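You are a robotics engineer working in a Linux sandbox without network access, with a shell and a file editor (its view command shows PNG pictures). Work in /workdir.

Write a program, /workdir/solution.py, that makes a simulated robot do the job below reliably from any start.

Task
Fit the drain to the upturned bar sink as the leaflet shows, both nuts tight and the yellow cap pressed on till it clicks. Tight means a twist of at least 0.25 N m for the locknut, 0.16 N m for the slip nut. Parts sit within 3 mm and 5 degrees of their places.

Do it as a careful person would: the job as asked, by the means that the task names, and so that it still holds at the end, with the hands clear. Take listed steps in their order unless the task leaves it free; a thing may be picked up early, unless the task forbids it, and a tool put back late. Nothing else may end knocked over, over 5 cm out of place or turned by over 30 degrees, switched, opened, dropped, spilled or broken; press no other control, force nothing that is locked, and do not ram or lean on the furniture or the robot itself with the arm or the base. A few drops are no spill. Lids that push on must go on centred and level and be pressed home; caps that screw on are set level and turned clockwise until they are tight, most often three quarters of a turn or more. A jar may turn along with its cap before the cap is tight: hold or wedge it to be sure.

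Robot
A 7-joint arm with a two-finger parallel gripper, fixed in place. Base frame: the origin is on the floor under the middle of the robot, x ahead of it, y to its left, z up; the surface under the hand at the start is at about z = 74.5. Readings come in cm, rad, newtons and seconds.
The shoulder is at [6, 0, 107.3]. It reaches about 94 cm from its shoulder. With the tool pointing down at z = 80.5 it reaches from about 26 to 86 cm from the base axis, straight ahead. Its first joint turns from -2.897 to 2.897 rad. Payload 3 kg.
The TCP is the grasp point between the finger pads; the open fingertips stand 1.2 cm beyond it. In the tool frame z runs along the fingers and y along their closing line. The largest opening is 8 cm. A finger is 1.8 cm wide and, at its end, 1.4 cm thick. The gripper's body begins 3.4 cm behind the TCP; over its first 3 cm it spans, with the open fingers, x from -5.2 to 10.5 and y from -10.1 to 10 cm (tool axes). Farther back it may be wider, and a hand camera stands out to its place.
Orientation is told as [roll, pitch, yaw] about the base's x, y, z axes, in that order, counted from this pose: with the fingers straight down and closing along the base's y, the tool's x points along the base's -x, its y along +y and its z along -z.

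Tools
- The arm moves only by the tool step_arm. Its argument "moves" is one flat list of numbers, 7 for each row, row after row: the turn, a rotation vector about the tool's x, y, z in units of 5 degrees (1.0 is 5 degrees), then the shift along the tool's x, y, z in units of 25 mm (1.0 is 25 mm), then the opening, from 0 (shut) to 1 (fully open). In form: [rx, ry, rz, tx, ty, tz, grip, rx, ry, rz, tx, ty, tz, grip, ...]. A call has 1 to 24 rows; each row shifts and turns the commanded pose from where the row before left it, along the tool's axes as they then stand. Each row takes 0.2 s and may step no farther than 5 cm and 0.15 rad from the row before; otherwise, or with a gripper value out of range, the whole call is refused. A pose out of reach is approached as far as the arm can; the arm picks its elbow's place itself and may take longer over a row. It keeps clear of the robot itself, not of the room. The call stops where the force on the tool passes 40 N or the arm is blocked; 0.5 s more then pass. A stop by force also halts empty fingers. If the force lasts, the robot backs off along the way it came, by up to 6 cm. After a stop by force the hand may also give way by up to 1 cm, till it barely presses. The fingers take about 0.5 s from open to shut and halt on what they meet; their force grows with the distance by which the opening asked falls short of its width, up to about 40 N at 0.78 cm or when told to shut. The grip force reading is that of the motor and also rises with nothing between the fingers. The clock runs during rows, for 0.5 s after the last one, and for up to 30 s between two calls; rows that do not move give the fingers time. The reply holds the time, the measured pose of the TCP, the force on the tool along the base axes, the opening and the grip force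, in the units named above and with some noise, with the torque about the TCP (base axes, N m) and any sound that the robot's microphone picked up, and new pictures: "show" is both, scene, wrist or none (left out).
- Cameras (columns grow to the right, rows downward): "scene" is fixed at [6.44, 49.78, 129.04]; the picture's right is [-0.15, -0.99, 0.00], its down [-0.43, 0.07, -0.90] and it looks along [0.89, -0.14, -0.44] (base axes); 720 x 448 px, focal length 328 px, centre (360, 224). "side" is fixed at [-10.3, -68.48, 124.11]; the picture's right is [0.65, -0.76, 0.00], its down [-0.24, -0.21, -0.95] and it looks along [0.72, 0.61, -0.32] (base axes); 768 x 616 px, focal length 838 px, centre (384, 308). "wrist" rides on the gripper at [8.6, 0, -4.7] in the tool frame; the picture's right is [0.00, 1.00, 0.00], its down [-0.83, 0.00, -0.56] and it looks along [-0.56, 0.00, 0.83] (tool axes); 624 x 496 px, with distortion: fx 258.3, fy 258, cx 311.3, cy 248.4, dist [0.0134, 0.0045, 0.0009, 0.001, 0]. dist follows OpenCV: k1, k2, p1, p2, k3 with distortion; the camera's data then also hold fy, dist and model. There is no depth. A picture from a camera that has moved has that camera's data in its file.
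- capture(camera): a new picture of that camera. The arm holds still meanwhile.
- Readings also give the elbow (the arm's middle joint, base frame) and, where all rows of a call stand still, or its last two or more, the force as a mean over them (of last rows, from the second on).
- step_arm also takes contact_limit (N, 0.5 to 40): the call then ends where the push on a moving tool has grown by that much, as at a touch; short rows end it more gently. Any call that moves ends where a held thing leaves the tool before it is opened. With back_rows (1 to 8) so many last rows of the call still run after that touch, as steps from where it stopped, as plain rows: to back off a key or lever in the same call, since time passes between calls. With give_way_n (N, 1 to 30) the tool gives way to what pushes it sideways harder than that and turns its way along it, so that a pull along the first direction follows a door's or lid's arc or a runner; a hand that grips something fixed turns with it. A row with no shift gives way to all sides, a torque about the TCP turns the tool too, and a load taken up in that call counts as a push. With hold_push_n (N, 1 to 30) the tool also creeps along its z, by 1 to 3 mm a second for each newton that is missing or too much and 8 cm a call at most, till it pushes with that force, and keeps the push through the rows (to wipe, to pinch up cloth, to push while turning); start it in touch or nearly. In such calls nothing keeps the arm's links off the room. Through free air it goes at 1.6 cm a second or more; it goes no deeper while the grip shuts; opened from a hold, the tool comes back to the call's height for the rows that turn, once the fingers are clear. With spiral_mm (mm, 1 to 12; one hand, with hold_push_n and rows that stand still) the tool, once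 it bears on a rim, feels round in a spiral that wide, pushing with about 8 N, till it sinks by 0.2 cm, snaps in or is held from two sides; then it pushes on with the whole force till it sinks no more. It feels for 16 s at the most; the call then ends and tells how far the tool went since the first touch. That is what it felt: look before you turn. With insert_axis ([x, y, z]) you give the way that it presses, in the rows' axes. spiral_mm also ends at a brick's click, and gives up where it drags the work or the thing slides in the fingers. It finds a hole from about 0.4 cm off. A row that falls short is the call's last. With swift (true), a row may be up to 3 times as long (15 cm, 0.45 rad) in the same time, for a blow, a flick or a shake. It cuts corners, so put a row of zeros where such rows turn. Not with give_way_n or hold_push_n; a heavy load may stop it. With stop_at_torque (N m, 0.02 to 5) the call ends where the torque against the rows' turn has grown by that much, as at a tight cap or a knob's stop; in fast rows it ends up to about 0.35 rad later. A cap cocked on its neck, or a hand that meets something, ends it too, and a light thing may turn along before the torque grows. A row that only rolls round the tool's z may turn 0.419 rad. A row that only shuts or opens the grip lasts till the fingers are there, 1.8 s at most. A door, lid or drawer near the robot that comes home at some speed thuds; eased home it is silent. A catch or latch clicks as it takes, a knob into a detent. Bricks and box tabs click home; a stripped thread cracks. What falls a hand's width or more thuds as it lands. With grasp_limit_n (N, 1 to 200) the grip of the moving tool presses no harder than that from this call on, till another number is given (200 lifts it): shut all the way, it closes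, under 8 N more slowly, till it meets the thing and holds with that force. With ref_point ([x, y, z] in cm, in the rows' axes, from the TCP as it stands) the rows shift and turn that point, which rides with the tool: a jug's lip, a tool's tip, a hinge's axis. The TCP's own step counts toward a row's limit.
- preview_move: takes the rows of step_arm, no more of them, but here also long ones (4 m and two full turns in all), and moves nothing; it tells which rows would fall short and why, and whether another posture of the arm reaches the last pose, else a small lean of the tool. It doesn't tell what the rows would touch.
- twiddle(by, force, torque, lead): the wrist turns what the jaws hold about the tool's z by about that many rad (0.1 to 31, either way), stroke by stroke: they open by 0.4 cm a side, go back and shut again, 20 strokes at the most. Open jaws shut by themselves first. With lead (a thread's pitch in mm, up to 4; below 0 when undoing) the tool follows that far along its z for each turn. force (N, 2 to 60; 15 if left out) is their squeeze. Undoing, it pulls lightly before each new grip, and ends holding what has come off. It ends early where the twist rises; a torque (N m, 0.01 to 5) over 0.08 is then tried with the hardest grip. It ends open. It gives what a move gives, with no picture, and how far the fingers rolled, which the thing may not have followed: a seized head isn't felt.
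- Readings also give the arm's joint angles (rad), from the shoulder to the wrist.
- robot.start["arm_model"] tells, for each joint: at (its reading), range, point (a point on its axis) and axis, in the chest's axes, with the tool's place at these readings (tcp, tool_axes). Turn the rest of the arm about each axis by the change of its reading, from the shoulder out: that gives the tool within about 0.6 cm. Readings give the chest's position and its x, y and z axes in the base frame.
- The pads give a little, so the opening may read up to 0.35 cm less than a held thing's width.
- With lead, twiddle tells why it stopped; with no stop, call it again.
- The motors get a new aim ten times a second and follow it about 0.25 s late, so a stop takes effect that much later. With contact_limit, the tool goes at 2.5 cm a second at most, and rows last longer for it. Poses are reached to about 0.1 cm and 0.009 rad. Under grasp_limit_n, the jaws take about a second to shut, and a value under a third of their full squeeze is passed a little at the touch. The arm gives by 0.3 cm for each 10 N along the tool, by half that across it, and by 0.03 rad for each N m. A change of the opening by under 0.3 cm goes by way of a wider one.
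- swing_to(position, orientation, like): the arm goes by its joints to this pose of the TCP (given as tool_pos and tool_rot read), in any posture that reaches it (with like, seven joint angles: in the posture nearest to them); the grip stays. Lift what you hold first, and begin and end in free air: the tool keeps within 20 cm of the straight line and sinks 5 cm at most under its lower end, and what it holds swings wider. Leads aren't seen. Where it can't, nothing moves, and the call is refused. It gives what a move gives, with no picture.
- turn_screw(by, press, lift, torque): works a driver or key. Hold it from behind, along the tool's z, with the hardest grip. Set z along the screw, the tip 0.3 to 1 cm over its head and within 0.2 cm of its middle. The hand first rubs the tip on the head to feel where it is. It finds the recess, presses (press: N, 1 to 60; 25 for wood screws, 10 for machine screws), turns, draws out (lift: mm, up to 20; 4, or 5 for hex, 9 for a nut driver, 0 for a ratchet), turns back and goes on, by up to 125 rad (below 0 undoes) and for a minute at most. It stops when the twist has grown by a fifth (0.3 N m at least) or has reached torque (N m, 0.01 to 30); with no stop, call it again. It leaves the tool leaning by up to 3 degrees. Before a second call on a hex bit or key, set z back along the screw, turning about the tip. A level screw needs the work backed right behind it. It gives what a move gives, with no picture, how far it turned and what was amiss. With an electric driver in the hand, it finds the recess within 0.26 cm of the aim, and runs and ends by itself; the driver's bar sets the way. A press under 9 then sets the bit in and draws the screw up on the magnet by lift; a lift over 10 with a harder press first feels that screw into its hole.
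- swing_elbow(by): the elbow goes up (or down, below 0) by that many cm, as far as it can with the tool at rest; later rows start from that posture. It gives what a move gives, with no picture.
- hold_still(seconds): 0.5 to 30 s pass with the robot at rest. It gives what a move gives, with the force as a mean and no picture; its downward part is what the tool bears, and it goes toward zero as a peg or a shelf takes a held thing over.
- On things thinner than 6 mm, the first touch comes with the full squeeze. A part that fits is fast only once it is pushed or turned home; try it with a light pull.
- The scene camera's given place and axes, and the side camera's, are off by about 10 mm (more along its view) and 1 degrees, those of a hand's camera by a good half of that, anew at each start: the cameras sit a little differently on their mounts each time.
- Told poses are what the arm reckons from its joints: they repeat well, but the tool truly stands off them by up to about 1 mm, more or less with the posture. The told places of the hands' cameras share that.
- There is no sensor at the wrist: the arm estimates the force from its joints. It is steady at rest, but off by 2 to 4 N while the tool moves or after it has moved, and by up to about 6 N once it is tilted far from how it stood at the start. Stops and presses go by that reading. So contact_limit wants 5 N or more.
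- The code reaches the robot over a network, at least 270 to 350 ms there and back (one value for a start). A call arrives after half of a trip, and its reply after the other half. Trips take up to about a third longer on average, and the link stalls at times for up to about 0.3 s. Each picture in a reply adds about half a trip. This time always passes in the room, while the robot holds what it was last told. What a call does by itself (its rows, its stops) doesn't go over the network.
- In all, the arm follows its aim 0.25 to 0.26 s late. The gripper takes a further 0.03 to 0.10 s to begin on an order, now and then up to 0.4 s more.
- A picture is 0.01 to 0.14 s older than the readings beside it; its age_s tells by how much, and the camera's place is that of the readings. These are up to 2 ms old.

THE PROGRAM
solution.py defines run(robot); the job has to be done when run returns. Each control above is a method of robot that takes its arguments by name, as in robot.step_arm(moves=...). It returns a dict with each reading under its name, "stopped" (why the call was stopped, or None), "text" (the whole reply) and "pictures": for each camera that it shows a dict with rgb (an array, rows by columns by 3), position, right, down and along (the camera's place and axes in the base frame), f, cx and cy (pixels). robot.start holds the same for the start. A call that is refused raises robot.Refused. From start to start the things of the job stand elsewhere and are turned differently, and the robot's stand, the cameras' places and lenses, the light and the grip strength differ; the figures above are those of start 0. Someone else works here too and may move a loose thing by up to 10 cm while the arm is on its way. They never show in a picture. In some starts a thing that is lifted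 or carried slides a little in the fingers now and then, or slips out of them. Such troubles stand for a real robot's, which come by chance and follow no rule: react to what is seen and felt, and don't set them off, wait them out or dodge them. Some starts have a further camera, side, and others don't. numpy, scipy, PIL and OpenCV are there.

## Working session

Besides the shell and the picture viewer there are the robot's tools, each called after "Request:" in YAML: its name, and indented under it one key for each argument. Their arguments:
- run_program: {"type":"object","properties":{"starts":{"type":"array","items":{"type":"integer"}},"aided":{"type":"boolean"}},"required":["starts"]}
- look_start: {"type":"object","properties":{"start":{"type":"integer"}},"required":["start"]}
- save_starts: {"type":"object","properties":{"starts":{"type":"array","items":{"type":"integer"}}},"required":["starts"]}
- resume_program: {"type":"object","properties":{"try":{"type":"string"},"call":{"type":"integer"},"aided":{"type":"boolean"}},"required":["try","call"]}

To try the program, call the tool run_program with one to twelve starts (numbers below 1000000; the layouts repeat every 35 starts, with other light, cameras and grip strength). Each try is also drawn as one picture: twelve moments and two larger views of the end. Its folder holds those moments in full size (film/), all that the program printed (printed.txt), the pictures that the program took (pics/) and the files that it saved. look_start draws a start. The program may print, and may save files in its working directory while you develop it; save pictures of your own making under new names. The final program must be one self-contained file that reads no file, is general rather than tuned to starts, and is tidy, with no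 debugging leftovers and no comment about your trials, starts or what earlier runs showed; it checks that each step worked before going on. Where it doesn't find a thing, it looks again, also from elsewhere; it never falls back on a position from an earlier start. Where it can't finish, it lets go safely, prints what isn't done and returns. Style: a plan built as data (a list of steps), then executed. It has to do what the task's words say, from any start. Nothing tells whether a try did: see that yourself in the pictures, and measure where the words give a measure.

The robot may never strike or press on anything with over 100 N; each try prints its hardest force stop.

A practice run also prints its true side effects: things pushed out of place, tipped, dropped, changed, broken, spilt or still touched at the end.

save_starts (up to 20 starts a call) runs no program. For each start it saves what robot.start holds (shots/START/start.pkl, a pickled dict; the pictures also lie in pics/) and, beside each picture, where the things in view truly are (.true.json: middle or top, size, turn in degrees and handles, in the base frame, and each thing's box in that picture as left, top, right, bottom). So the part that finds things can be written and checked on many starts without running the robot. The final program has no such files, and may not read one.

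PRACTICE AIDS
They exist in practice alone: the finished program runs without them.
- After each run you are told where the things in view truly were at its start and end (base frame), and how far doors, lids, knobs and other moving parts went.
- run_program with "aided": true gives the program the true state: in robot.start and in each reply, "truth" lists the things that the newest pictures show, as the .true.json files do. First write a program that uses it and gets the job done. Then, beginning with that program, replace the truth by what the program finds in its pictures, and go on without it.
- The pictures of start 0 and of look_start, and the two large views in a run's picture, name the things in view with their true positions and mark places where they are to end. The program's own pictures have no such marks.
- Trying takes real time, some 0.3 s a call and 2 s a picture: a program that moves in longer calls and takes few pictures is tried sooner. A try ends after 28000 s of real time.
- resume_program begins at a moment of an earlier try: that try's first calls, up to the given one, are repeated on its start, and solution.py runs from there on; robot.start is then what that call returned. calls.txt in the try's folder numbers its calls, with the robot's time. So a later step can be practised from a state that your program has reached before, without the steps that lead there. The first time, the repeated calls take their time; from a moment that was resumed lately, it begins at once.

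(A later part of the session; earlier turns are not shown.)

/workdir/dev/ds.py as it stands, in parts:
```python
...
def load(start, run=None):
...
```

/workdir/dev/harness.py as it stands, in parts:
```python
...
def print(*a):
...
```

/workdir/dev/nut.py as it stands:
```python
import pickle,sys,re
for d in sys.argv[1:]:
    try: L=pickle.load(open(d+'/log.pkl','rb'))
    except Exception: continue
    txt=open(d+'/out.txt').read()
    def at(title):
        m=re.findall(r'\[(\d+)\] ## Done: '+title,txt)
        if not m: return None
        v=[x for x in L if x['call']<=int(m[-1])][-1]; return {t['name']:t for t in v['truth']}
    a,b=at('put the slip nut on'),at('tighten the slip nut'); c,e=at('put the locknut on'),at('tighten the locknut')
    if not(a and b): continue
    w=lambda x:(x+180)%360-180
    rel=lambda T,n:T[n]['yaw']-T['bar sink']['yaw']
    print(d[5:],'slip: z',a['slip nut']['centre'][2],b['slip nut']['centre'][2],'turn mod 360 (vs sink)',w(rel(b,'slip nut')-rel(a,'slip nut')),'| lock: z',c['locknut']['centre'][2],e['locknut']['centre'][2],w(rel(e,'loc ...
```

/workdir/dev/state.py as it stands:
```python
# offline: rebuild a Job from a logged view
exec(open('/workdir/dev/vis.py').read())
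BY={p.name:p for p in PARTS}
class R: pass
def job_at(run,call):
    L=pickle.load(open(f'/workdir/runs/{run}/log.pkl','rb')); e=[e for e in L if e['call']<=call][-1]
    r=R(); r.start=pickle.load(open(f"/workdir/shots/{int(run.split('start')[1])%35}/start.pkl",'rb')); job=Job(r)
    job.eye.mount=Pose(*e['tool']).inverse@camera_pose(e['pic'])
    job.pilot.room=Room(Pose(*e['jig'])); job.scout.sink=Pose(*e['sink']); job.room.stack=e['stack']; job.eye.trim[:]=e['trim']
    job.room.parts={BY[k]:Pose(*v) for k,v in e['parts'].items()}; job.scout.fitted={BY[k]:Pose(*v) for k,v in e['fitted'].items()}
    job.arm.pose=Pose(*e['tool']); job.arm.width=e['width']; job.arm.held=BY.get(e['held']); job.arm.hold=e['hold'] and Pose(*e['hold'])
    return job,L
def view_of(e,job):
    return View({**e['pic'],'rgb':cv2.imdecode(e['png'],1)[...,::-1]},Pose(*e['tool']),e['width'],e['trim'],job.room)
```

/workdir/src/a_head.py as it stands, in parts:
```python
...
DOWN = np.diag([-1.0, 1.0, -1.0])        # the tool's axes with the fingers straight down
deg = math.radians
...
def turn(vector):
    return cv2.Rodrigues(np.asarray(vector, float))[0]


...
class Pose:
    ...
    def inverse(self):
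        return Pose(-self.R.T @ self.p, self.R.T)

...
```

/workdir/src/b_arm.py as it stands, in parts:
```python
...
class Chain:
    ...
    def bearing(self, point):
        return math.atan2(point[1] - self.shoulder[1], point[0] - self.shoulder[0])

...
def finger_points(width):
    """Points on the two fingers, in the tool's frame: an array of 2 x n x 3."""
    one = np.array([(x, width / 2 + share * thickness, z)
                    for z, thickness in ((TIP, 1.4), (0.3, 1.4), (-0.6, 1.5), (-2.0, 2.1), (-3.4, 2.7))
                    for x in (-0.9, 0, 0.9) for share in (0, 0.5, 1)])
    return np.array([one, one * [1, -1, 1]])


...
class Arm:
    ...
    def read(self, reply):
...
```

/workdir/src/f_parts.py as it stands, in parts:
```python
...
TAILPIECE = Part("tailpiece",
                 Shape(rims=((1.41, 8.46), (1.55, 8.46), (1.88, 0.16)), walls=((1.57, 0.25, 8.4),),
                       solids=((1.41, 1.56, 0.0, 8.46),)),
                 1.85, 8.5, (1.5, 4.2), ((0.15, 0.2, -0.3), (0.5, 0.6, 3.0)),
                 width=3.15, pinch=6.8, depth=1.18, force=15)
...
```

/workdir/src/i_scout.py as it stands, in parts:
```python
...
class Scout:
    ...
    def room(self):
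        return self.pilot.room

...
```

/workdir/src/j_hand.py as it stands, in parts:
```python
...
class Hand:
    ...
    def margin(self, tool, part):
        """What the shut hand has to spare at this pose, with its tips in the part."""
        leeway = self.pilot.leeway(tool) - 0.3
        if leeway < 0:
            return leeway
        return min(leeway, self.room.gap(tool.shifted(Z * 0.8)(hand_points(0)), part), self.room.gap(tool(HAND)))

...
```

```bash
cd /workdir; python3 dev/nut.py runs/051_start*; dev/brief runs/051_start*; cut -c1-200 runs/051_start743/out.txt | awk '/Done: put the flanged/,0' | head -150
```

```text
051_start61 slip: z 90.6 89.9 turn mod 360 (vs sink) 0.0 | lock: z 88.4 87.5 -7.0 | sink -93.0 -93.0 strokes 16
051_start733 slip: z 90.6 89.9 turn mod 360 (vs sink) 0.0 | lock: z 88.4 87.5 -2.0 | sink -48.0 -48.0 strokes 16
051_start735 slip: z 90.6 89.9 turn mod 360 (vs sink) 0.0 | lock: z 88.4 87.5 -9.0 | sink -93.0 -93.0 strokes 16
051_start736 slip: z 90.6 89.9 turn mod 360 (vs sink) 0.0 | lock: z 88.4 87.5 -10.0 | sink -48.0 -48.0 strokes 16
051_start753 slip: z 90.6 89.9 turn mod 360 (vs sink) 0.0 | lock: z 88.4 87.5 -7.0 | sink -48.0 -48.0 strokes 16
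051_start760 slip: z 90.6 89.9 turn mod 360 (vs sink) 1.0 | lock: z 88.4 87.5 -7.0 | sink -47.0 -48.0 strokes 16
051_start765 slip: z 90.6 89.9 turn mod 360 (vs sink) 0.0 | lock: z 88.4 87.5 -6.0 | sink -48.0 -48.0 strokes 19
051_start766 slip: z 90.6 89.9 turn mod 360 (vs sink) -1.0 | lock: z 88.4 87.5 -8.0 | sink -93.0 -93.0 strokes 16
051_start61 fin.sink:16 fin.part:12 put.rubb:52 hav.gask:17 put.fric:31 put.lock:32 tig.lock:23 put.flan:60(wash wash) sta.tail:32 put.slip:32 tig.slip:136 put.cap:30 pre.clic:20 tak.clea:1 END sim 1076 s, cpu 134 s, pics 76
051_start733 fin.sink:16 fin.part:12 put.rubb:47 put.fric:30 put.lock:31 tig.lock:18 put.flan:28 sta.tail:50(tail/12 tail) put.slip:29 tig.slip:128 put.cap:32 pre.clic:18 tak.clea:1 END sim 1054 s, cpu 116 s, pics 73
051_start735 fin.sink:16 fin.part:13 put.rubb:48 put.fric:31 put.lock:31 tig.lock:20 put.flan:54(wash wash) sta.tail:28 put.slip:40(? nut) tig.slip:126 put.cap:32 tak.clea:2 END sim 1036 s, cpu 119 s, pics 73
051_start736 fin.sink:16 fin.part:12 hav.cap:25 put.rubb:48 hav.gask:15 put.fric:31 put.lock:28 tig.lock:23 put.flan:30 sta.tail:53(tail/72 tail) put.slip:32 tig.slip:125 put.cap:30 pre.clic:15 tak.clea:1 END sim 1096 s, cpu 140 s, pics 80
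051_start743 fin.sink:16 fin.part:12 hav.slip:66(tail/36 !the_part_slipped_out_of_the_ nut/48) hav.cap:24 put.rubb:48 hav.gask:16 put.fric:33 put.lock:32 tig.lock:19 put.flan:30 (? ? ? ? ? ? ? ? !the_tailpiece_lies_where_the !the_tailpiece_lies_where_the ? ? ? ? ? ? ? !the_tailpiece_does_not_come_ ? ?)ABORT END sim 1705 s, cpu 425 s, pics 155
051_start753 fin.sink:16 fin.part:12 hav.cap:24 put.rubb:53 hav.gask:15 put.fric:32 put.lock:78(lock/12 !the_part_slipped_out_of_the_ ? lock/12 lock) tig.lock:21 put.flan:25 sta.tail:31 put.slip:27 tig.slip:126 put.cap:34 pre.clic:18 tak.clea:1 END sim 1181 s, cpu 128 s, pics 86
051_start760 fin.sink:16 fin.part:12 hav.cap:26 put.rubb:54 hav.gask:15 put.fric:33 put.lock:28 tig.lock:23 put.flan:53(wash/-12 wash) sta.tail:32 put.slip:38 tig.slip:124 put.cap:34 pre.clic:15 tak.clea:1 END sim 1153 s, cpu 125 s, pics 80
051_start765 fin.sink:16 fin.part:12 hav.slip:23 put.rubb:50 put.fric:29 put.lock:32 tig.lock:23 put.flan:54(wash/24 wash) sta.tail:57(tail/72 tail) put.slip:29 tig.slip:141 put.cap:33 pre.clic:13 tak.clea:1 END sim 1126 s, cpu 125 s, pics 81
051_start766 fin.sink:18 fin.part:12 put.rubb:48 put.fric:29 put.lock:31 tig.lock:23 put.flan:77(wash/12 !the_part_slipped_out_of_the_ wash/12 wash) sta.tail:55(tail/96 tail) put.slip:34 tig.slip:127 put.cap:33 pre.clic:15 tak.clea:1 END sim 1109 s, cpu 141 s, pics 81
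[296] ## Done: put the flanged washer on
[299] inspect tailpiece q 0.36 NONE [71.8, 51.7, 86.02] tilt 90.6 ERR [-17.8, 18.0, 9.82] truetilt 92
[303] cands tailpiece | 0.64/34 [53.84, 68.61, 86.73] tilt 112.5 ERR [-35.76, 34.91, 10.53] truetilt 92 | 0.46/11 [57.68, 53.81, 91.06] tilt 10.9 ERR [-31.92, 20.11, 14.86] truetilt 92
[305] inspect tailpiece q 0.35 NONE [53.23, 68.57, 85.59] tilt 83.4 ERR [-36.37, 34.87, 9.39] truetilt 92
[307] sink q 0.86 [55.98, 53.01, 86.02] [55.9, 53.0]
[309] sink q 0.90 [55.98, 52.99, 86.04] [55.9, 53.0]
[311] sink q 0.93 [55.94, 53.03, 86.02] [55.9, 53.0]
[314] sink q 0.97 [55.97, 53.04, 86.04] [55.9, 53.0]
[316] sink q 0.92 [55.97, 52.98, 86.04] [55.9, 53.0]
[316] inspect tailpiece q 0.43 NONE [55.28, 54.03, 93.78] tilt 151.0 ERR [-34.32, 20.33, 17.58] truetilt 92
[318] sink q 0.97 [55.96, 53.01, 86.04] [55.9, 53.0]
[320] sink q 0.83 [55.96, 53.01, 86.05] [55.9, 53.0]
[323] sink q 0.95 [55.96, 53.03, 86.02] [55.9, 53.0]
[325] sink q 0.82 [56.0, 53.0, 86.08] [55.9, 53.0]
[327] sink q 0.84 [55.98, 53.02, 86.03] [55.9, 53.0]
[327] inspect tailpiece q 0.50 NONE [57.97, 54.41, 90.5] tilt 28.8 ERR [-31.63, 20.71, 14.3] truetilt 92
[339] cands tailpiece | 0.67/97 [89.66, 33.69, 76.23] tilt 86.9 ERR [0.06, -0.01, 0.03] truetilt 92 | 0.53/47 [42.92, 91.98, 76.61] tilt 94.4 ERR [-46.68, 58.28, 0.41] truetilt 92
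[343] inspect tailpiece q 0.81 [89.74, 33.55, 76.14] tilt 92.6 ERR [0.14, -0.15, -0.06] truetilt 92
[343] slide tailpiece [89.63, 33.51, 81.27] [0.62, 0.25, -0.74] pull [-8.13, -8.13, 0.0]
[345]   . step_ [87.61, 31.39, 84.3] F [-1.5, -0.8, -2.7] Tz -0.03 w 0.0
[354]   . step_ [81.52, 25.39, 85.02] F [0.7, -0.5, -1.8] Tz -0.02 w 8.0
[356] inspect tailpiece q 0.25 NONE [81.98, 27.14, 76.08] tilt 119.4 ERR [-7.62, -6.56, -0.12] truetilt 92
[360] cands tailpiece | 0.59/66 [89.59, 33.66, 76.35] tilt 86.2 ERR [-0.01, -0.04, 0.15] truetilt 92
[364] inspect tailpiece q 0.79 [89.75, 33.58, 76.17] tilt 92.8 ERR [0.15, -0.12, -0.03] truetilt 92
[364] slide tailpiece [89.63, 33.53, 81.3] [0.62, 0.25, -0.74] pull [-8.13, -8.13, 0.0]
[366]   . step_ [87.55, 31.53, 84.38] F [0.6, -0.7, -2.0] Tz 0.06 w 0.0
[372]   . step_ [81.49, 25.37, 85.31] F [-0.2, 0.3, -2.9] Tz -0.08 w 8.0
[374] inspect tailpiece q 0.26 NONE [82.04, 26.99, 76.29] tilt 119.0 ERR [-7.56, -6.71, 0.09] truetilt 92
[378] cands tailpiece | 0.61/71 [89.61, 33.66, 76.26] tilt 87.2 ERR [0.01, -0.04, 0.06] truetilt 92 | 0.42/9 [68.07, 25.88, 77.55] tilt 92.5 ERR [-21.53, -7.82, 1.35] truetilt 92
[382] inspect tailpiece q 0.80 [89.75, 33.57, 76.14] tilt 92.5 ERR [0.15, -0.13, -0.06] truetilt 92
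[382] slide tailpiece [89.64, 33.53, 81.27] [0.62, 0.25, -0.74] pull [-8.13, -8.13, 0.0]
[384]   . step_ [87.53, 31.57, 84.24] F [-0.2, -0.2, -1.1] Tz 0.03 w 0.0
[393]   . step_ [81.57, 25.23, 85.26] F [1.2, 0.2, -2.3] Tz -0.03 w 8.0
[395] inspect tailpiece q 0.32 NONE [82.26, 26.76, 76.42] tilt 62.6 ERR [-7.34, -6.94, 0.22] truetilt 92
[399] cands tailpiece | 0.59/63 [89.6, 33.67, 76.34] tilt 86.9 ERR [-0.0, -0.03, 0.14] truetilt 92
[403] inspect tailpiece q 0.81 [89.75, 33.57, 76.15] tilt 92.6 ERR [0.15, -0.13, -0.05] truetilt 92
[403] slide tailpiece [89.63, 33.53, 81.28] [0.62, 0.25, -0.74] pull [-8.13, -8.13, 0.0]
[405]   . step_ [87.55, 31.54, 84.26] F [-0.1, 0.2, -2.6] Tz 0.02 w 0.0
[412]   . step_ [81.52, 25.34, 85.09] F [-0.7, 0.2, -3.0] Tz -0.11 w 8.0
[414] inspect tailpiece q 0.32 NONE [82.23, 26.85, 76.35] tilt 62.2 ERR [-7.37, -6.85, 0.15] truetilt 92
[418] cands tailpiece | 0.57/60 [89.65, 33.66, 76.24] tilt 87.2 ERR [0.05, -0.04, 0.04] truetilt 92
[422] inspect tailpiece q 0.78 [89.74, 33.56, 76.12] tilt 92.7 ERR [0.14, -0.14, -0.08] truetilt 92
[422] ## Setback (stand the tailpiece on): the tailpiece lies where the hand cannot take it
[424]   . step_ [83.61, 27.75, 86.48] F [1.1, 0.6, -0.5] Tz -0.07 w 8.0
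[428] inspect tailpiece q 0.80 [89.73, 33.57, 76.14] tilt 92.8 ERR [0.13, -0.13, -0.06] truetilt 92
[428] ## Setback (stand the tailpiece on): the tailpiece lies where the hand cannot take it
[430]   . step_ [83.65, 27.58, 86.32] F [0.1, -0.3, -0.7] Tz -0.05 w 8.0
[434] inspect tailpiece q 0.81 [89.73, 33.56, 76.15] tilt 92.7 ERR [0.13, -0.14, -0.05] truetilt 92
[434] slide tailpiece [89.62, 33.52, 81.28] [0.62, 0.25, -0.74] pull [-8.13, -8.13, 0.0]
[436]   . step_ [87.58, 31.5, 84.23] F [-0.4, -0.9, -1.3] Tz 0.02 w 0.0
[445]   . step_ [81.38, 25.29, 85.2] F [0.3, 0.3, -2.3] Tz -0.05 w 7.98
[447] inspect tailpiece q 0.36 NONE [82.23, 26.91, 76.34] tilt 63.6 ERR [-7.37, -6.79, 0.14] truetilt 92
[451] cands tailpiece | 0.60/69 [89.76, 33.56, 76.05] tilt 89.0 ERR [0.16, -0.14, -0.15] truetilt 92 | 0.43/8 [66.26, 35.71, 80.99] tilt 167.7 ERR [-23.34, 2.01, 4.79] truetilt 92
[452]   LINKGAP 7.4 [0.85, 1.23, -0.61, 1.04, -0.4, 0.56, -1.69]
[455] inspect tailpiece q 0.79 [89.74, 33.54, 76.17] tilt 92.7 ERR [0.14, -0.16, -0.03] truetilt 92
[455] slide tailpiece [89.63, 33.5, 81.3] [0.62, 0.25, -0.74] pull [-8.13, -8.13, 0.0]
[457]   . step_ [87.58, 31.53, 84.36] F [-1.0, -0.5, -1.4] Tz -0.03 w 0.0
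[466]   . step_ [81.54, 25.25, 85.27] F [0.5, 0.1, -2.3] Tz -0.17 w 8.0
[468] inspect tailpiece q 0.22 NONE [82.19, 27.05, 76.21] tilt 120.4 ERR [-7.41, -6.65, 0.01] truetilt 92
[472] cands tailpiece | 0.61/71 [89.63, 33.64, 76.29] tilt 86.9 ERR [0.03, -0.06, 0.09] truetilt 92 | 0.43/7 [66.26, 35.76, 80.89] tilt 167.7 ERR [-23.34, 2.06, 4.69] truetilt 92
[473]   LINKGAP 7.2 [0.9, 1.24, -0.67, 1.07, -0.32, 0.53, -1.72]
[476] inspect tailpiece q 0.80 [89.73, 33.57, 76.16] tilt 92.7 ERR [0.13, -0.13, -0.04] truetilt 92
[476] slide tailpiece [89.62, 33.52, 81.29] [0.62, 0.25, -0.74] pull [-8.13, -8.13, 0.0]
[478]   . step_ [87.55, 31.53, 84.31] F [0.5, -1.5, -1.2] Tz 0.11 w 0.0
[483]   . step_ [81.47, 25.29, 85.18] F [0.0, -1.3, -3.0] Tz 0.09 w 8.0
[485] inspect tailpiece q 0.21 NONE [82.42, 26.99, 76.5] tilt 76.4 ERR [-7.18, -6.71, 0.3] truetilt 92
[489] cands tailpiece | 0.61/70 [89.62, 33.66, 76.28] tilt 87.1 ERR [0.02, -0.04, 0.08] truetilt 92
[490]   LINKGAP 6.6 [0.92, 1.27, -0.73, 1.07, -0.22, 0.53, -1.76]
[493] inspect tailpiece q 0.79 [89.74, 33.56, 76.17] tilt 92.7 ERR [0.14, -0.14, -0.03] truetilt 92
[493] slide tailpiece [89.63, 33.51, 81.3] [0.62, 0.25, -0.74] pull [-8.13, -8.13, 0.0]
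[495]   . step_ [87.59, 31.56, 84.33] F [-0.5, -0.7, -1.6] Tz -0.03 w 0.0
[504]   . step_ [81.44, 25.31, 85.33] F [-0.1, -0.5, -2.0] Tz 0.0 w 8.0
[506] inspect tailpiece q 0.24 NONE [81.82, 27.28, 75.44] tilt 105.1 ERR [-7.78, -6.42, -0.76] truetilt 92
[510] cands tailpiece | 0.63/77 [89.33, 33.26, 76.32] tilt 89.1 ERR [-0.27, -0.44, 0.12] truetilt 92 | 0.59/65 [89.75, 33.57, 76.07] tilt 89.3 ERR [0.15, -0.13, -0.13] truetilt 92
[511]   LINKGAP 6.4 [0.97, 1.28, -0.79, 1.12, -0.12, 0.49, -1.81]
[514] inspect tailpiece q 0.66 [89.74, 33.58, 76.17] tilt 92.9 ERR [0.14, -0.12, -0.03] truetilt 92
[514] slide tailpiece [89.62, 33.54, 81.3] [0.62, 0.25, -0.74] pull [-8.13, -8.13, 0.0]
[516]   . step_ [87.57, 31.58, 84.26] F [-0.2, -0.8, -1.2] Tz 0.09 w 0.0
[525]   . step_ [81.48, 25.37, 85.18] F [0.7, -1.2, -2.8] Tz 0.04 w 7.98
[531] inspect tailpiece q 0.38 NONE [81.72, 26.49, 76.44] tilt 59.5 ERR [-7.88, -7.21, 0.24] truetilt 92
[535] cands tailpiece | 0.59/66 [89.59, 33.67, 76.42] tilt 85.9 ERR [-0.01, -0.03, 0.22] truetilt 92
[536]   LINKGAP 6.7 [0.94, 1.27, -0.74, 1.08, -0.21, 0.52, -1.76]
[539] inspect tailpiece q 0.82 [89.74, 33.58, 76.17] tilt 92.6 ERR [0.14, -0.12, -0.03] truetilt 92
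[539] slide tailpiece [89.63, 33.54, 81.3] [0.62, 0.25, -0.74] pull [-8.13, -8.13, 0.0]
[541]   . step_ [87.65, 31.52, 84.23] F [0.1, -0.9, -1.8] Tz 0.14 w 0.0
[546]   . step_ [81.41, 25.36, 85.25] F [0.2, -1.6, -2.6] Tz 0.12 w 7.98
[548] inspect tailpiece q 0.21 NONE [82.2, 26.97, 76.29] tilt 114.0 ERR [-7.4, -6.73, 0.09] truetilt 92
[552] cands tailpiece | 0.62/75 [89.82, 33.56, 75.95] tilt 89.6 ERR [0.22, -0.14, -0.25] truetilt 92
[553]   LINKGAP 5.9 [0.96, 1.32, -0.81, 1.05, -0.06, 0.53, -1.84]
[556] inspect tailpiece q 0.80 [89.73, 33.57, 76.17] tilt 92.7 ERR [0.13, -0.13, -0.03] truetilt 92
[556] slide tailpiece [89.62, 33.53, 81.3] [0.62, 0.25, -0.74] pull [-8.13, -8.13, 0.0]
[558]   . step_ [87.55, 31.47, 84.29] F [-0.5, -1.2, -1.2] Tz 0.09 w 0.0
[565]   . step_ [81.56, 25.36, 85.13] F [0.7, -0.8, -3.5] Tz 0.01 w 7.98
[567] inspect tailpiece q 0.28 NONE [82.15, 26.86, 75.83] tilt 69.8 ERR [-7.45, -6.84, -0.37] truetilt 92
[571] cands tailpiece | 0.62/74 [89.65, 33.64, 76.26] tilt 87.0 ERR [0.05, -0.06, 0.06] truetilt 92 | 0.44/12 [67.69, 26.42, 77.83] tilt 96.2 ERR [-21.91, -7.28, 1.63] truetilt 92
[572]   LINKGAP 6.2 [0.96, 1.29, -0.78, 1.08, -0.12, 0.52, -1.81]
[575] inspect tailpiece q 0.78 [89.74, 33.57, 76.17] tilt 92.7 ERR [0.14, -0.13, -0.03] truetilt 92
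[575] slide tailpiece [89.62, 33.53, 81.29] [0.62, 0.25, -0.74] pull [-8.13, -8.13, 0.0]
[577]   . step_ [87.55, 31.47, 84.31] F [-0.5, -1.3, -1.4] Tz 0.19 w 0.0
[586]   . step_ [81.57, 25.28, 85.05] F [0.1, -1.0, -2.4] Tz 0.08 w 7.98
[586] ## Setback (stand the tailpiece on): the tailpiece does not come to sit in its place
[588]   . step_ [81.57, 25.28, 85.05] F [-0.2, -1.0, -2.1] Tz 0.07 w 7.98
[590] inspect tailpiece q 0.36 NONE [81.05, 26.07, 77.55] tilt 119.1 ERR [-8.55, -7.63, 1.35] truetilt 92
[594] cands tailpiece | 0.59/65 [89.62, 33.66, 76.28] tilt 87.1 ERR [0.02, -0.04, 0.08] truetilt 92
[595]   LINKGAP 6.1 [0.96, 1.3, -0.79, 1.08, -0.11, 0.52, -1.82]
[598] inspect tailpiece q 0.78 [89.74, 33.58, 76.18] tilt 92.5 ERR [0.14, -0.12, -0.02] truetilt 92
[598] slide tailpiece [89.63, 33.53, 81.31] [0.62, 0.25, -0.74] pull [-8.13, -8.13, 0.0]
[600]   . step_ [87.59, 31.49, 84.27] F [-1.3, -1.3, -2.0] Tz -0.08 w 0.0
[609]   . step_ [81.44, 25.3, 85.16] F [0.4, -1.8, -1.7] Tz 0.13 w 8.0
[611] inspect tailpiece q 0.31 NONE [82.04, 27.11, 75.75] tilt 63.4 ERR [-7.56, -6.59, -0.45] truetilt 92
[615] cands tailpiece | 0.61/71 [89.79, 33.56, 76.04] tilt 89.8 ERR [0.19, -0.14, -0.16] truetilt 92
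[616]   LINKGAP 6.0 [0.95, 1.31, -0.79, 1.05, -0.11, 0.53, -1.81]
[619] inspect tailpiece q 0.81 [89.75, 33.58, 76.17] tilt 92.8 ERR [0.15, -0.12, -0.03] truetilt 92
[619] slide tailpiece [89.64, 33.53, 81.29] [0.62, 0.25, -0.74] pull [-8.13, -8.13, 0.0]
[620] ABORT
[620] END sim 1705 s, cpu 425 s, pics 155
```

View /workdir/runs/051_start743/film.png

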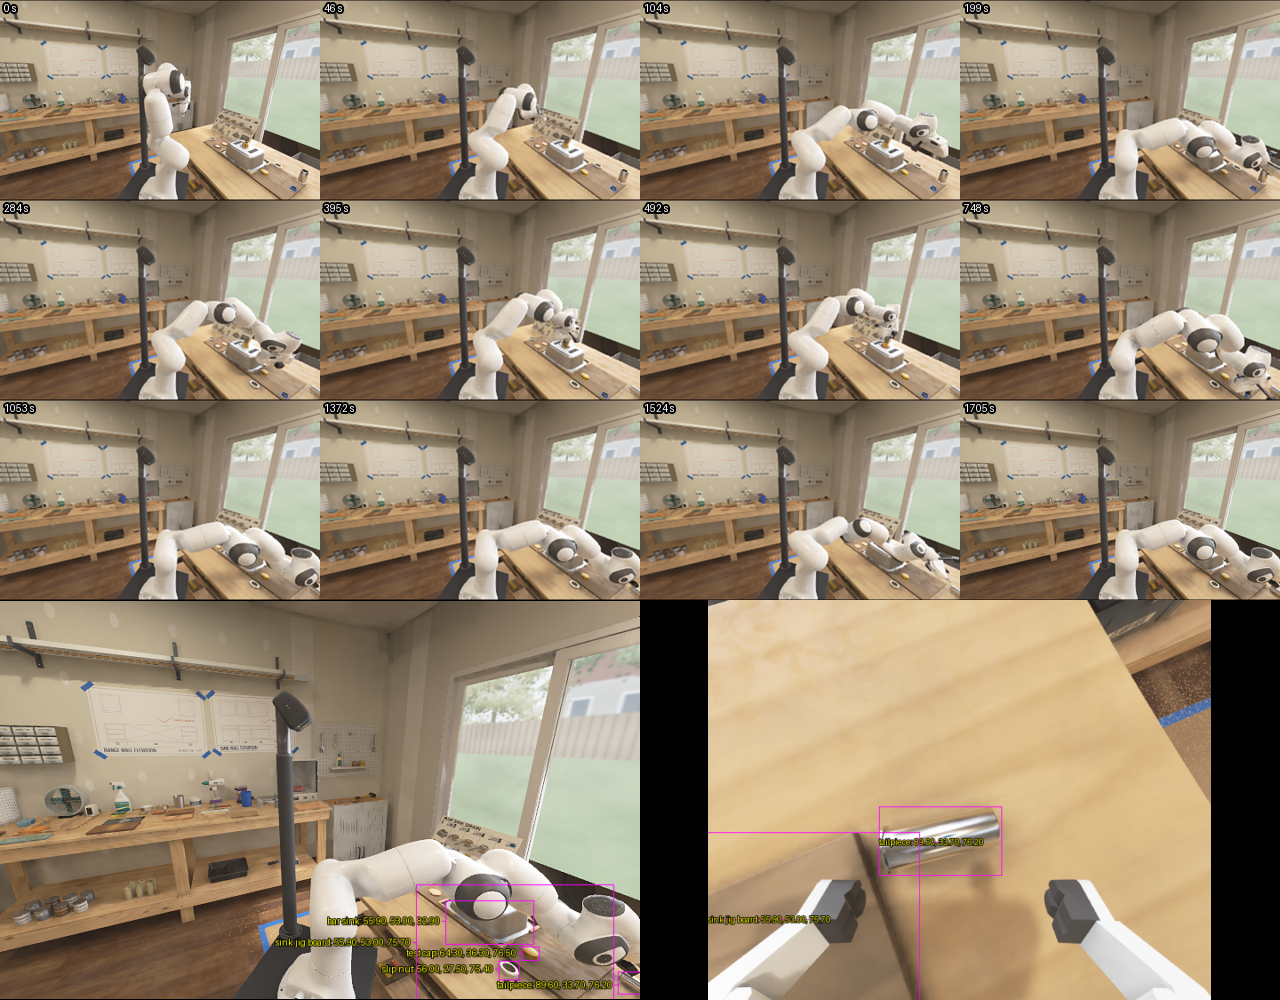

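```bash
cd /workdir; cut -c1-220 runs/051_start743/out.txt | sed -n 10,50p; sed -n 26,52p runs/051_start743/calls.txt; python3 - <<'E'
import pickle,numpy as np
J=pickle.load(open('runs/051_start743/joints.pkl','rb'))
for c,q,p,r in J:
    if 34<=c<=56: print(c,np.round(q,2),p,r)
E
grep -h -B6 "slipped out" runs/0[345]*_start*/out.txt | grep "take \|left the tool" | cut -c1-170 | tail -70
```

```text
[28] cands tailpiece | 0.64/96 [85.11, 41.29, 79.9] tilt 0.5 ERR [0.11, -0.01, -0.0] truetilt 0 | 0.64/96 [85.11, 41.29, 79.9] tilt 0.5 ERR [0.11, -0.01, -0.0] truetilt 0
[28] ## Done: find the parts
[33] inspect slip nut q 0.68 [77.04, 50.74, 76.59] tilt 0.0 ERR [0.14, -0.06, -0.01] truetilt 0
[33] slide slip nut [77.23, 51.39, 78.82] [0.33, 0.48, -0.81] pull [-2.53, -4.37, 0.0]
[36]   . step_ [76.63, 50.31, 81.86] F [0.9, 0.9, -1.4] Tz 0.04 w 0.0
[37]   LINKGAP 7.4 [0.48, 1.34, 0.27, 0.83, 0.06, 0.41, -2.82]
[38]   LINKGAP 7.4 [0.48, 1.35, 0.27, 0.83, 0.06, 0.4, -2.82]
[39]   LINKGAP 7.5 [0.48, 1.34, 0.27, 0.85, 0.06, 0.4, -2.82]
[42]   LINKGAP 6.7 [0.48, 1.38, 0.28, 0.79, 0.05, 0.41, -2.82]
[45]   . step_ [74.74, 46.97, 82.85] F [-0.7, -0.1, -2.5] Tz 0.02 w 8.0
[49] inspect slip nut q 0.66 [75.35, 47.71, 76.6] tilt 0.0 ERR [0.15, -0.09, 0.0] truetilt 0
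[53] inspect tailpiece q 0.66 [85.1, 41.22, 79.96] tilt 0.0 ERR [0.1, -0.08, 0.06] truetilt 0
[53] take tailpiece [85.1, 41.22, 82.51] slant 36 shallow False open 5.3 tooltilt 36
[55]   . step_ [82.5, 39.79, 86.54] F [0.6, -0.8, -1.5] Tz 0.06 w 5.4
[61] recheck q 0.60 [85.1, 41.22, 82.5]
[63]   . step_ [85.09, 41.29, 82.5] F [-0.5, -0.3, -0.5] Tz -0.03 w 3.15
[66]   . step_ [78.13, 34.12, 85.99] F [0.9, 0.5, -1.2] Tz 0.09 w 0.76 stopped in row 24: the held thing left the tool; the commanded pose is now the measured one
[66] ## Setback (have the slip nut within reach): the part slipped out of the fingers
[68]   . step_ [78.14, 34.13, 85.95] F [0.1, 0.1, -1.4] Tz 0.1 w 8.0
[72] cands tailpiece | 0.71/35 [72.47, 52.79, 85.73] tilt 89.6 ERR [-17.13, 19.09, 9.53] truetilt 92 | 0.49/6 [70.25, 25.47, 79.61] tilt 172.9 ERR [-19.35, -8.23, 3.41] truetilt 92
[72] inspect slip nut q 0.32 [75.33, 47.76, 76.59] tilt 0.0 ERR [0.13, -0.04, -0.01] truetilt 0
[72] take slip nut [75.33, 47.04, 77.29] slant 48 shallow False open 7.0 tooltilt 48
[76]   . step_ [75.3, 43.41, 80.66] F [-0.7, -0.8, -2.2] Tz 0.06 w 6.99
[82] recheck q 0.52 [75.33, 47.03, 77.3]
[84]   . step_ [75.29, 47.07, 77.36] F [-0.3, -0.9, -1.3] Tz 0.11 w 4.72
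[88] hold q 0.73 [-0.86, 0.06, 1.61] [0.74, -0.0, -0.67] [55.99, 27.49, 79.28] tilt 0.5 ERR [0.09, -0.01, -0.02] truetilt 1
[90] let go slip nut foot [56.08, 27.39, 74.47]
[91]   . step_ [55.99, 26.8, 76.18] F [0.0, -1.1, -0.9] Tz 0.16 w 6.53
[94]   . step_ [55.97, 23.12, 79.52] F [-0.4, -1.0, -2.1] Tz -0.01 w 8.0
[94] ## Done: have the slip nut within reach
[98] cands flanged washer | 0.65/48 [69.9, 25.9, 76.36] tilt 0.8 ERR [0.1, 0.1, 0.06] truetilt 0 | 0.48/16 [70.32, 24.19, 74.98] tilt 4.3 ERR [0.52, -1.61, -1.32] truetilt 0
[98] inspect yellow cap q 0.42 [65.45, 40.27, 76.54] tilt 0.0 ERR [0.15, -0.03, 0.04] truetilt 0
[98] take yellow cap [65.54, 40.18, 77.18] slant -12 shallow False open 6.0 tooltilt 12
[101]   . step_ [66.24, 39.49, 82.09] F [0.7, 0.1, 0.7] Tz -0.01 w 6.01
[106] recheck q 0.90 [65.56, 40.12, 77.16]
[108]   . step_ [65.55, 40.13, 77.14] F [0.4, -0.2, -0.2] Tz -0.03 w 3.76
[112] hold q 0.80 [0.15, 0.03, 1.38] [-0.19, -0.0, -0.98] [64.46, 36.04, 80.61] tilt 1.2 ERR [0.16, -0.16, 0.01] truetilt 0
[114] let go yellow cap foot [64.37, 36.1, 75.72]
[115]   . step_ [64.54, 36.06, 77.08] F [0.9, -0.1, 4.3] Tz 0.09 w 5.54
[118]   . step_ [65.22, 35.3, 81.83] F [-0.4, -0.9, -1.6] Tz 0.02 w 7.96
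[118] ## Done: have the cap within reach
26 60.1 s capture
27 63.1 s step_arm
28 63.5 s capture
29 96.1 s step_arm
30 96.4 s capture
31 103.5 s step_arm
32 108.3 s step_arm
33 108.7 s capture
34 141.6 s step_arm
35 146.0 s step_arm
36 152.3 s step_arm
37 153.6 s step_arm
38 154.7 s step_arm
39 155.8 s step_arm
40 156.8 s step_arm
41 158.0 s step_arm
42 160.0 s step_arm
43 163.1 s step_arm
44 164.8 s step_arm
45 166.4 s step_arm
46 170.5 s step_arm
47 170.9 s capture
48 175.8 s step_arm
49 176.2 s capture
50 184.6 s step_arm
51 184.9 s capture
52 188.9 s step_arm
34 [ 0.59  1.06 -0.02  1.02  0.46  0.71 -1.23] [75.13, 49.02, 87.62] [-0.15, -0.457, 1.554]
35 [ 0.45  1.23  0.27  1.01  0.07  0.35 -2.82] [76.66, 50.34, 81.93] [-0.506, 0.386, 3.127]
36 [ 0.45  1.23  0.27  1.01  0.07  0.35 -2.82] [76.63, 50.31, 81.86] [-0.506, 0.384, 3.128]
37 [ 0.48  1.34  0.27  0.83  0.06  0.41 -2.82] [77.21, 51.47, 80.08] [-0.506, 0.389, 3.136]
38 [ 0.48  1.35  0.27  0.83  0.06  0.4  -2.82] [77.27, 51.38, 79.88] [-0.508, 0.389, 3.136]
39 [ 0.48  1.34  0.27  0.85  0.06  0.4  -2.82] [77.2, 51.36, 80.09] [-0.508, 0.389, 3.134]
40 [ 0.47  1.34  0.29  0.84  0.06  0.4  -2.84] [77.22, 51.35, 80.0] [-0.515, 0.388, 3.142]
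41 [ 0.48  1.34  0.27  0.83  0.06  0.42 -2.82] [77.19, 51.4, 80.0] [-0.505, 0.38, 3.136]
42 [ 0.48  1.38  0.28  0.79  0.05  0.41 -2.82] [77.23, 51.36, 78.78] [-0.506, 0.389, 3.136]
43 [ 0.38  1.16  0.31  1.24  0.12  0.21 -2.92] [74.83, 47.09, 79.16] [-0.508, 0.393, 3.134]
44 [ 0.37  1.07  0.31  1.31  0.11  0.23 -2.89] [74.74, 46.96, 82.84] [-0.506, 0.387, 3.136]
45 [ 0.37  1.07  0.31  1.3   0.11  0.23 -2.89] [74.74, 46.97, 82.85] [-0.506, 0.387, 3.136]
46 [ 0.44  1.02  0.25  1.01 -0.23  1.13 -3.33] [71.27, 43.01, 87.56] [0.002, 0.004, -2.278]
48 [ 0.61  0.99 -0.01  1.11  0.01  1.04 -1.84] [69.63, 43.36, 84.57] [0.002, 0.0, 2.433]
50 [ 0.94  1.08 -0.52  1.18 -0.57  0.56 -1.62] [78.29, 43.46, 88.87] [-0.005, 0.874, 2.836]
52 [ 0.36  1.06  0.1   0.94 -0.19  0.87 -2.86] [83.62, 32.97, 90.14] [0.005, 0.297, -2.923]
54 [ 0.34  1.08  0.19  1.16 -0.27  0.29 -3.05] [82.49, 39.8, 86.54] [-0.003, 0.628, -2.62]
55 [ 0.34  1.08  0.19  1.16 -0.27  0.29 -3.05] [82.5, 39.79, 86.54] [-0.005, 0.628, -2.62]
[146] take locknut [76.71, 23.49, 77.04] slant 0 shallow False open 7.9 tooltilt 0
[160]   . step_ [73.42, 12.26, 91.88] F [0.6, -1.2, 0.8] Tz 0.12 w 1.58 stopped in row 8: the held thing left the tool; the commanded pose is now the measured one
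[230] take flanged washer [74.7, -20.25, 77.2] slant 0 shallow False open 4.9 tooltilt 0
[237]   . step_ [74.65, -20.21, 77.2] F [0.8, -1.0, 0.3] Tz 0.14 w 2.76 stopped in row 3: the held thing left the tool; the commanded pose is now the measured one
[245] take flanged washer [74.71, -20.23, 77.2] slant 0 shallow False open 4.9 tooltilt 0
[259]   . step_ [74.38, -15.28, 89.62] F [0.3, -0.1, 0.6] Tz 0.08 w 2.01 heard: thud stopped in row 6: the held thing left the tool; the commanded pose is now the measure
[130] take locknut [26.73, 44.19, 75.84] slant 0 shallow False open 7.9 tooltilt 0
[143]   . step_ [26.77, 44.15, 79.88] F [-1.3, 0.6, 0.5] Tz -0.08 w 0.18 stopped in row 1: the held thing left the tool; the commanded pose is now the measured one
[34] take rubber gasket [61.23, 13.82, 77.82] slant 0.0 shallow True open 1.4 tooltilt 1
[47]   . step_ [58.46, 16.56, 77.78] F [0.8, 0.9, 0.6] Tz 0.13 w 0.47 stopped in row 2: the held thing left the tool; the commanded pose is now the measured one
[56] take rubber gasket [66.33, 28.78, 77.82] slant 0.0 shallow True open 1.4 tooltilt 0
[69]   . step_ [64.36, 30.74, 78.15] F [-0.4, -0.2, -0.3] Tz 0.01 w 0.3 stopped in row 4: the held thing left the tool; the commanded pose is now the measured one
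[150]   . step_ [67.03, -7.05, 95.19] F [0.6, 0.4, -0.6] Tz -0.08 w 3.1 stopped in row 1: the held thing left the tool; the commanded pose is now the measured one
[36] take rubber gasket [61.25, 18.79, 77.89] slant 0.0 shallow True open 1.4 tooltilt 3
[46]   . step_ [58.71, 21.56, 78.23] F [0.3, -0.6, 0.4] Tz 0.06 w 0.34 stopped in row 4: the held thing left the tool; the commanded pose is now the measured one
[56] take rubber gasket [33.66, 67.33, 77.79] slant 0.0 shallow True open 1.4 tooltilt 0
[71]   . step_ [29.9, 67.39, 77.95] F [-2.4, -0.4, -1.2] Tz -0.05 w 0.44 stopped in row 2: the held thing left the tool; the commanded pose is now the measured one
[251] take tailpiece [75.57, 32.52, 81.32] slant 0 shallow False open 5.3 tooltilt 0
[264]   . step_ [69.28, 39.97, 96.04] F [-1.7, 3.3, 1.3] Tz 0.13 w 0.0 stopped in row 7: the held thing left the tool; the commanded pose is now the measured one
[132] take locknut [26.29, 73.92, 77.04] slant 0 shallow False open 7.9 tooltilt 0
[144]   . step_ [26.31, 73.97, 81.05] F [-0.7, -0.8, -3.3] Tz 0.13 w 2.89 stopped in row 3: the held thing left the tool; the commanded pose is now the measured one
[294] take tailpiece [61.5, 31.75, 82.49] slant 0 shallow False open 5.3 tooltilt 0
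[307]   . step_ [58.28, 39.17, 100.36] F [-1.1, -0.7, -1.0] Tz -0.07 w 1.37 heard: thud stopped in row 9: the held thing left the tool; the commanded pose is now the meas
[47] take slip nut [88.71, 27.43, 76.37] slant 30 shallow False open 7.0 tooltilt 30
[60]   . step_ [87.48, 26.75, 87.94] F [1.3, 0.0, 0.0] Tz -0.03 w 0.51 heard: thud stopped in row 8: the held thing left the tool; the commanded pose is now the measured 
[115] take locknut [33.81, 66.24, 77.01] slant 0 shallow False open 7.9 tooltilt 0
[128]   . step_ [39.36, 62.92, 94.19] F [4.9, -2.9, 0.9] Tz -0.1 w 2.17 stopped in row 7: the held thing left the tool; the commanded pose is now the measured one
[244] take tailpiece [61.15, -28.3, 82.5] slant 0 shallow False open 5.3 tooltilt 0
[256]   . step_ [61.14, -28.3, 86.55] F [0.6, -0.9, 0.1] Tz 0.03 w 0.32 stopped in row 3: the held thing left the tool; the commanded pose is now the measured one
[135] take locknut [68.94, 45.99, 75.84] slant 0 shallow False open 7.9 tooltilt 0
[148]   . step_ [67.4, 8.66, 94.34] F [-0.1, -0.4, 0.1] Tz -0.16 w 4.08 stopped in row 14: the held thing left the tool; the commanded pose is now the measured one
[171] take locknut [26.47, 73.76, 77.0] slant 0 shallow False open 7.9 tooltilt 0
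[180]   . step_ [26.41, 73.76, 80.98] F [-1.0, -0.5, -0.1] Tz -0.08 w 1.15 stopped in row 3: the held thing left the tool; the commanded pose is now the measured one
[53] take tailpiece [85.1, 41.22, 82.51] slant 36 shallow False open 5.3 tooltilt 36
[66]   . step_ [78.13, 34.12, 85.99] F [0.9, 0.5, -1.2] Tz 0.09 w 0.76 stopped in row 24: the held thing left the tool; the commanded pose is now the measured one
[157] take locknut [46.06, 71.44, 77.18] slant 12 shallow False open 7.9 tooltilt 12
[170]   . step_ [34.56, 67.34, 88.31] F [0.2, 2.4, -1.6] Tz -0.09 w 3.33 stopped in row 8: the held thing left the tool; the commanded pose is now the measured one
[165] take flanged washer [40.81, 7.73, 76.04] slant 12 shallow False open 4.9 tooltilt 12
[177]   . step_ [40.82, 7.7, 80.08] F [-0.3, 1.0, -0.5] Tz 0.17 w 0.06 stopped in row 1: the held thing left the tool; the commanded pose is now the measured one
```

```bash
cd /workdir; cat > /tmp/r.py <<'E'
exec(open('/workdir/dev/state.py').read())
job,L=job_at('051_start743',343)
h=job.hand; ch=job.arm.chain
fingers=np.vstack(finger_points(0))
job.room.parts.pop(TAILPIECE,None)
b=ch.bearing([89.6,33.7])
for z in (76.2,77.0):
  for slant in range(24,80,8):
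    best=None
    for roll in range(0,360,30):
        att=turn(Z*b)@DOWN@turn(Y*-deg(slant))@turn(Z*deg(roll))
        tips=fingers@att.T
        for r in np.arange(102,80,-0.5):
            p=ch.shoulder+r*np.array([math.cos(b),math.sin(b),0]); p[2]=z
            tool=Pose(p-tips[tips[:,2]<tips[:,2].min()+0.05].mean(0),att)
            if h.margin(tool,TAILPIECE)>0.4:
                if not best or r>best[0]: best=(r,roll)
                break
    print(z,slant,best)
print(job.room.jig.inverse(np.array([89.6,33.7,76])))
E
python3 /tmp/r.py; cat dev/mock.py | head -80
```

```text
76.2 24 (np.float64(86.0), 0)
76.2 32 (np.float64(88.0), 180)
76.2 40 (np.float64(89.0), 180)
76.2 48 (np.float64(89.5), 180)
76.2 56 None
76.2 64 None
76.2 72 None
77.0 24 (np.float64(86.5), 0)
77.0 32 (np.float64(88.0), 0)
77.0 40 (np.float64(89.0), 180)
77.0 48 (np.float64(89.5), 180)
77.0 56 None
77.0 64 None
77.0 72 None
[ 10.16831917 -37.42315497  76.        ]
# kinematic mock of the robot: tests the planning only.  usage: mock.py layout[:seed] ...
exec(open('/workdir/dev/state.py').read())
import builtins, traceback, os
TR=pickle.load(open('/workdir/dev/truths.pkl','rb'))
M={}
def print(*a,**k):
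    if not str(a[0]).startswith('Done'): M['log'].append('['+' '.join(map(str,a))[:75]+']') if str(a[0])[:3] not in ('Not','Giv') else M['log'].append('FAIL')
TRIES=2
class FakeView:
    def __init__(s,tool,eye): s.tool=tool; s.eye=tool@eye.mount; s.screen=None
    def blank(s,p): pass
Eye.shoot=lambda s:(M.update(pics=M['pics']+1),FakeView(s.arm.pose,s))[1]
def fit(views,part,guess,*a):
    if M['job'].arm.held is part or part not in M['true']: return Fit(guess,.9,100)
    t=M['true'][part]; return Fit(guess,.9 if norm(t(part.middle)-guess(part.middle))<1.5 else .1,100)
def fit_widely(views,part,guesses):
    t=M['true'][part]; return Fit(t if min(norm(t(part.middle)-g(part.middle)) for g in guesses)<1.5 else guesses[0],.9,100)
grounded=lambda v,r,p,f:f
def candidates(views,room,part,spots):
    t=M['true'][part]; return [Fit(t,.9,100)] if np.linalg.norm(spots-t(part.middle)[:2],axis=1).min()<1 else []
def find_sink(s): s.settle_on(M['sink']); s.room.leaflet=M['leaflet']
Scout.find_sink=find_sink; Scout.sink_in=lambda s,v:s.sink
def rest(room,part,xy,att):
    spots=np.array([xy,[xy[0]+60,xy[1]]]); p,R=resting_poses(room,part,spots,att); return Pose(p[0],R[0])
_let=Hand.let_go
def let_go(h,**k):
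    part=h.arm.held; p=h.arm.pose@h.arm.hold
    if h.room.on_axis(p.p): p=Pose(p.at_height(SEATS[part].rest).p,align(p.axis,Z)@p.R)
    elif part is GASKET:
        c=h.room.jig([*PEGS[0],0]); d=(p.p-c)*[1,1,0]
        p=Pose(p.at_height(76.25).p,turn(np.cross(Z,unit(d))*deg(11))@align(p.axis,Z)@p.R) if norm(d)<5 else rest(h.room,part,p.p[:2],np.eye(3))
    else:
        tilt=math.degrees(angle(p.axis,Z)); M['log'].append('laid %s t%.0f'%(h.room.jig.inverse(p.p)[:2].round(),tilt))
        lim=math.degrees(math.atan2(part.radius,part.height/2))
        up=Z if tilt<lim else -Z if tilt>180-lim else unit(p.axis*[1,1,0])
        p=rest(h.room,part,p(part.middle)[:2],align(p.axis,up)@p.R)
    M['true'][part]=p; _let(h,**k)
    if part is GASKET and os.environ.get('V'): M['log'].append('g%s t%.0f'%(h.room.jig.inverse(p.p).round(1),math.degrees(angle(p.axis,Z))))
Hand.let_go=let_go
_take=Hand.take
def take(h,part,g):
    M['taking']=part; M['log'].append(part.name.split()[0 if part in(SLIP_NUT,FRICTION_RING) else -1][:4]+(f'/{g.slant:.0f}' if g.slant else '')+('s' if g.shallow else '')+('n' if g.opening-part.width<.75 else '')); _take(h,part,g)
Hand.take=take
_slide=Hand.slide
def slide(h,part,way):
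    _slide(h,part,way); p=way.end; M['log'].append('slide %s'%(h.room.jig.inverse(p.p)[:2].round())); M['true'][part]=rest(h.room,part,p(part.middle)[:2],align(p.axis,Z)@p.R if p.axis[2]>.5 else p.R)
Hand.slide=slide
class Robot:
    class Refused(Exception): pass
    def __init__(s,start): s.start=start; s.r=dict(start); s.pose=None; s.t=0
    def reply(s,**k):
        s.t+=.85; return {**s.r,'tool_pos':s.pose.p,'tool_rot':Rotation.from_matrix(s.pose.R@DOWN).as_euler('xyz'),'width':s.w,'stopped':None,'text':'','ft_force':[0,0,0],'wrist_torque':[0,0,0],**k}
    def step_arm(s,moves,**k):
        job=M['job']; s.pose=s.pose or job.arm.pose; rows=np.array(moves).reshape(-1,7); s.t+=.2*len(rows)
        for n,r in enumerate(rows):
            s.pose=s.pose@Pose(r[3:6]*2.5,turn(r[:3]*deg(5)))
            if np.abs(r[:6]).max()>.5 and n%2==0:
                q=job.arm.chain.solve(s.pose,0)
                if q is None: M['noik']+=1
        s.w=max(rows[-1,6]*8,0 if not M.get('taking') else M['taking'].width if rows[-1,6]<.06 else 0)
        if SLIP_NUT in job.scout.fitted and M['taking'] is SLIP_NUT and s.w<5: M['true'][SLIP_NUT]=M['true'][SLIP_NUT].at_height(SLIP_NUT_HOME); return s.reply(wrist_torque=[0,0,.4])
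        return s.reply(text='heard: snap' if M.get('taking') is CAP and CAP in job.scout.fitted else '')
    def twiddle(s,**k): M['true'][LOCKNUT]=M['true'][LOCKNUT].at_height(LOCKNUT_HOME); return s.reply(text='rose to the torque')
_init=Job.__init__
def init(j,r): _init(j,r); M['job']=j
Job.__init__=init
def setup(i,seed):
    T=TR[i]; g=T['rubber gasket']; Rj=turn(Z*deg(g['yaw']+90)); jig=Pose((np.array(g['centre'])-Rj@[-7.5,19,0])*[1,1,0],Rj); room=Room(jig); true={}
    t=T.get('drain leaflet'); room.leaflet=(Pose(np.array(t['centre']),turn(Z*deg(t['yaw']+90)))@Pose(np.array([-26.85,-31,0]))).at_height(0) if t else jig
    rnd=np.random.default_rng(seed*100+i)
    for part in PARTS:
        t=T[NAMES[part]]; att=turn(Z*deg(t['yaw']))
        if t['tilt']>60: att=turn(Z*rnd.uniform(0,6.28))@turn(X*math.pi/2)
        true[part]=rest(room,part,t['centre'][:2],att) if not part.thin else Pose(np.array(t['centre'])-part.middle)
        if 3<t['tilt']<60:
            opts=[turn(Rj@[math.cos(w),math.sin(w),0]*deg(t['tilt']))@att for w in np.radians(np.arange(0,360,15))]
            att=min(opts,key=lambda a:lowered(room,part,np.array([t['centre'][:2]]),a)[0]); true[part]=Pose(np.array(t['centre'])-att@part.middle,att)
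    note=''
    if seed:
        part=PARTS[rnd.integers(7)]; fallen=seed>=10
```

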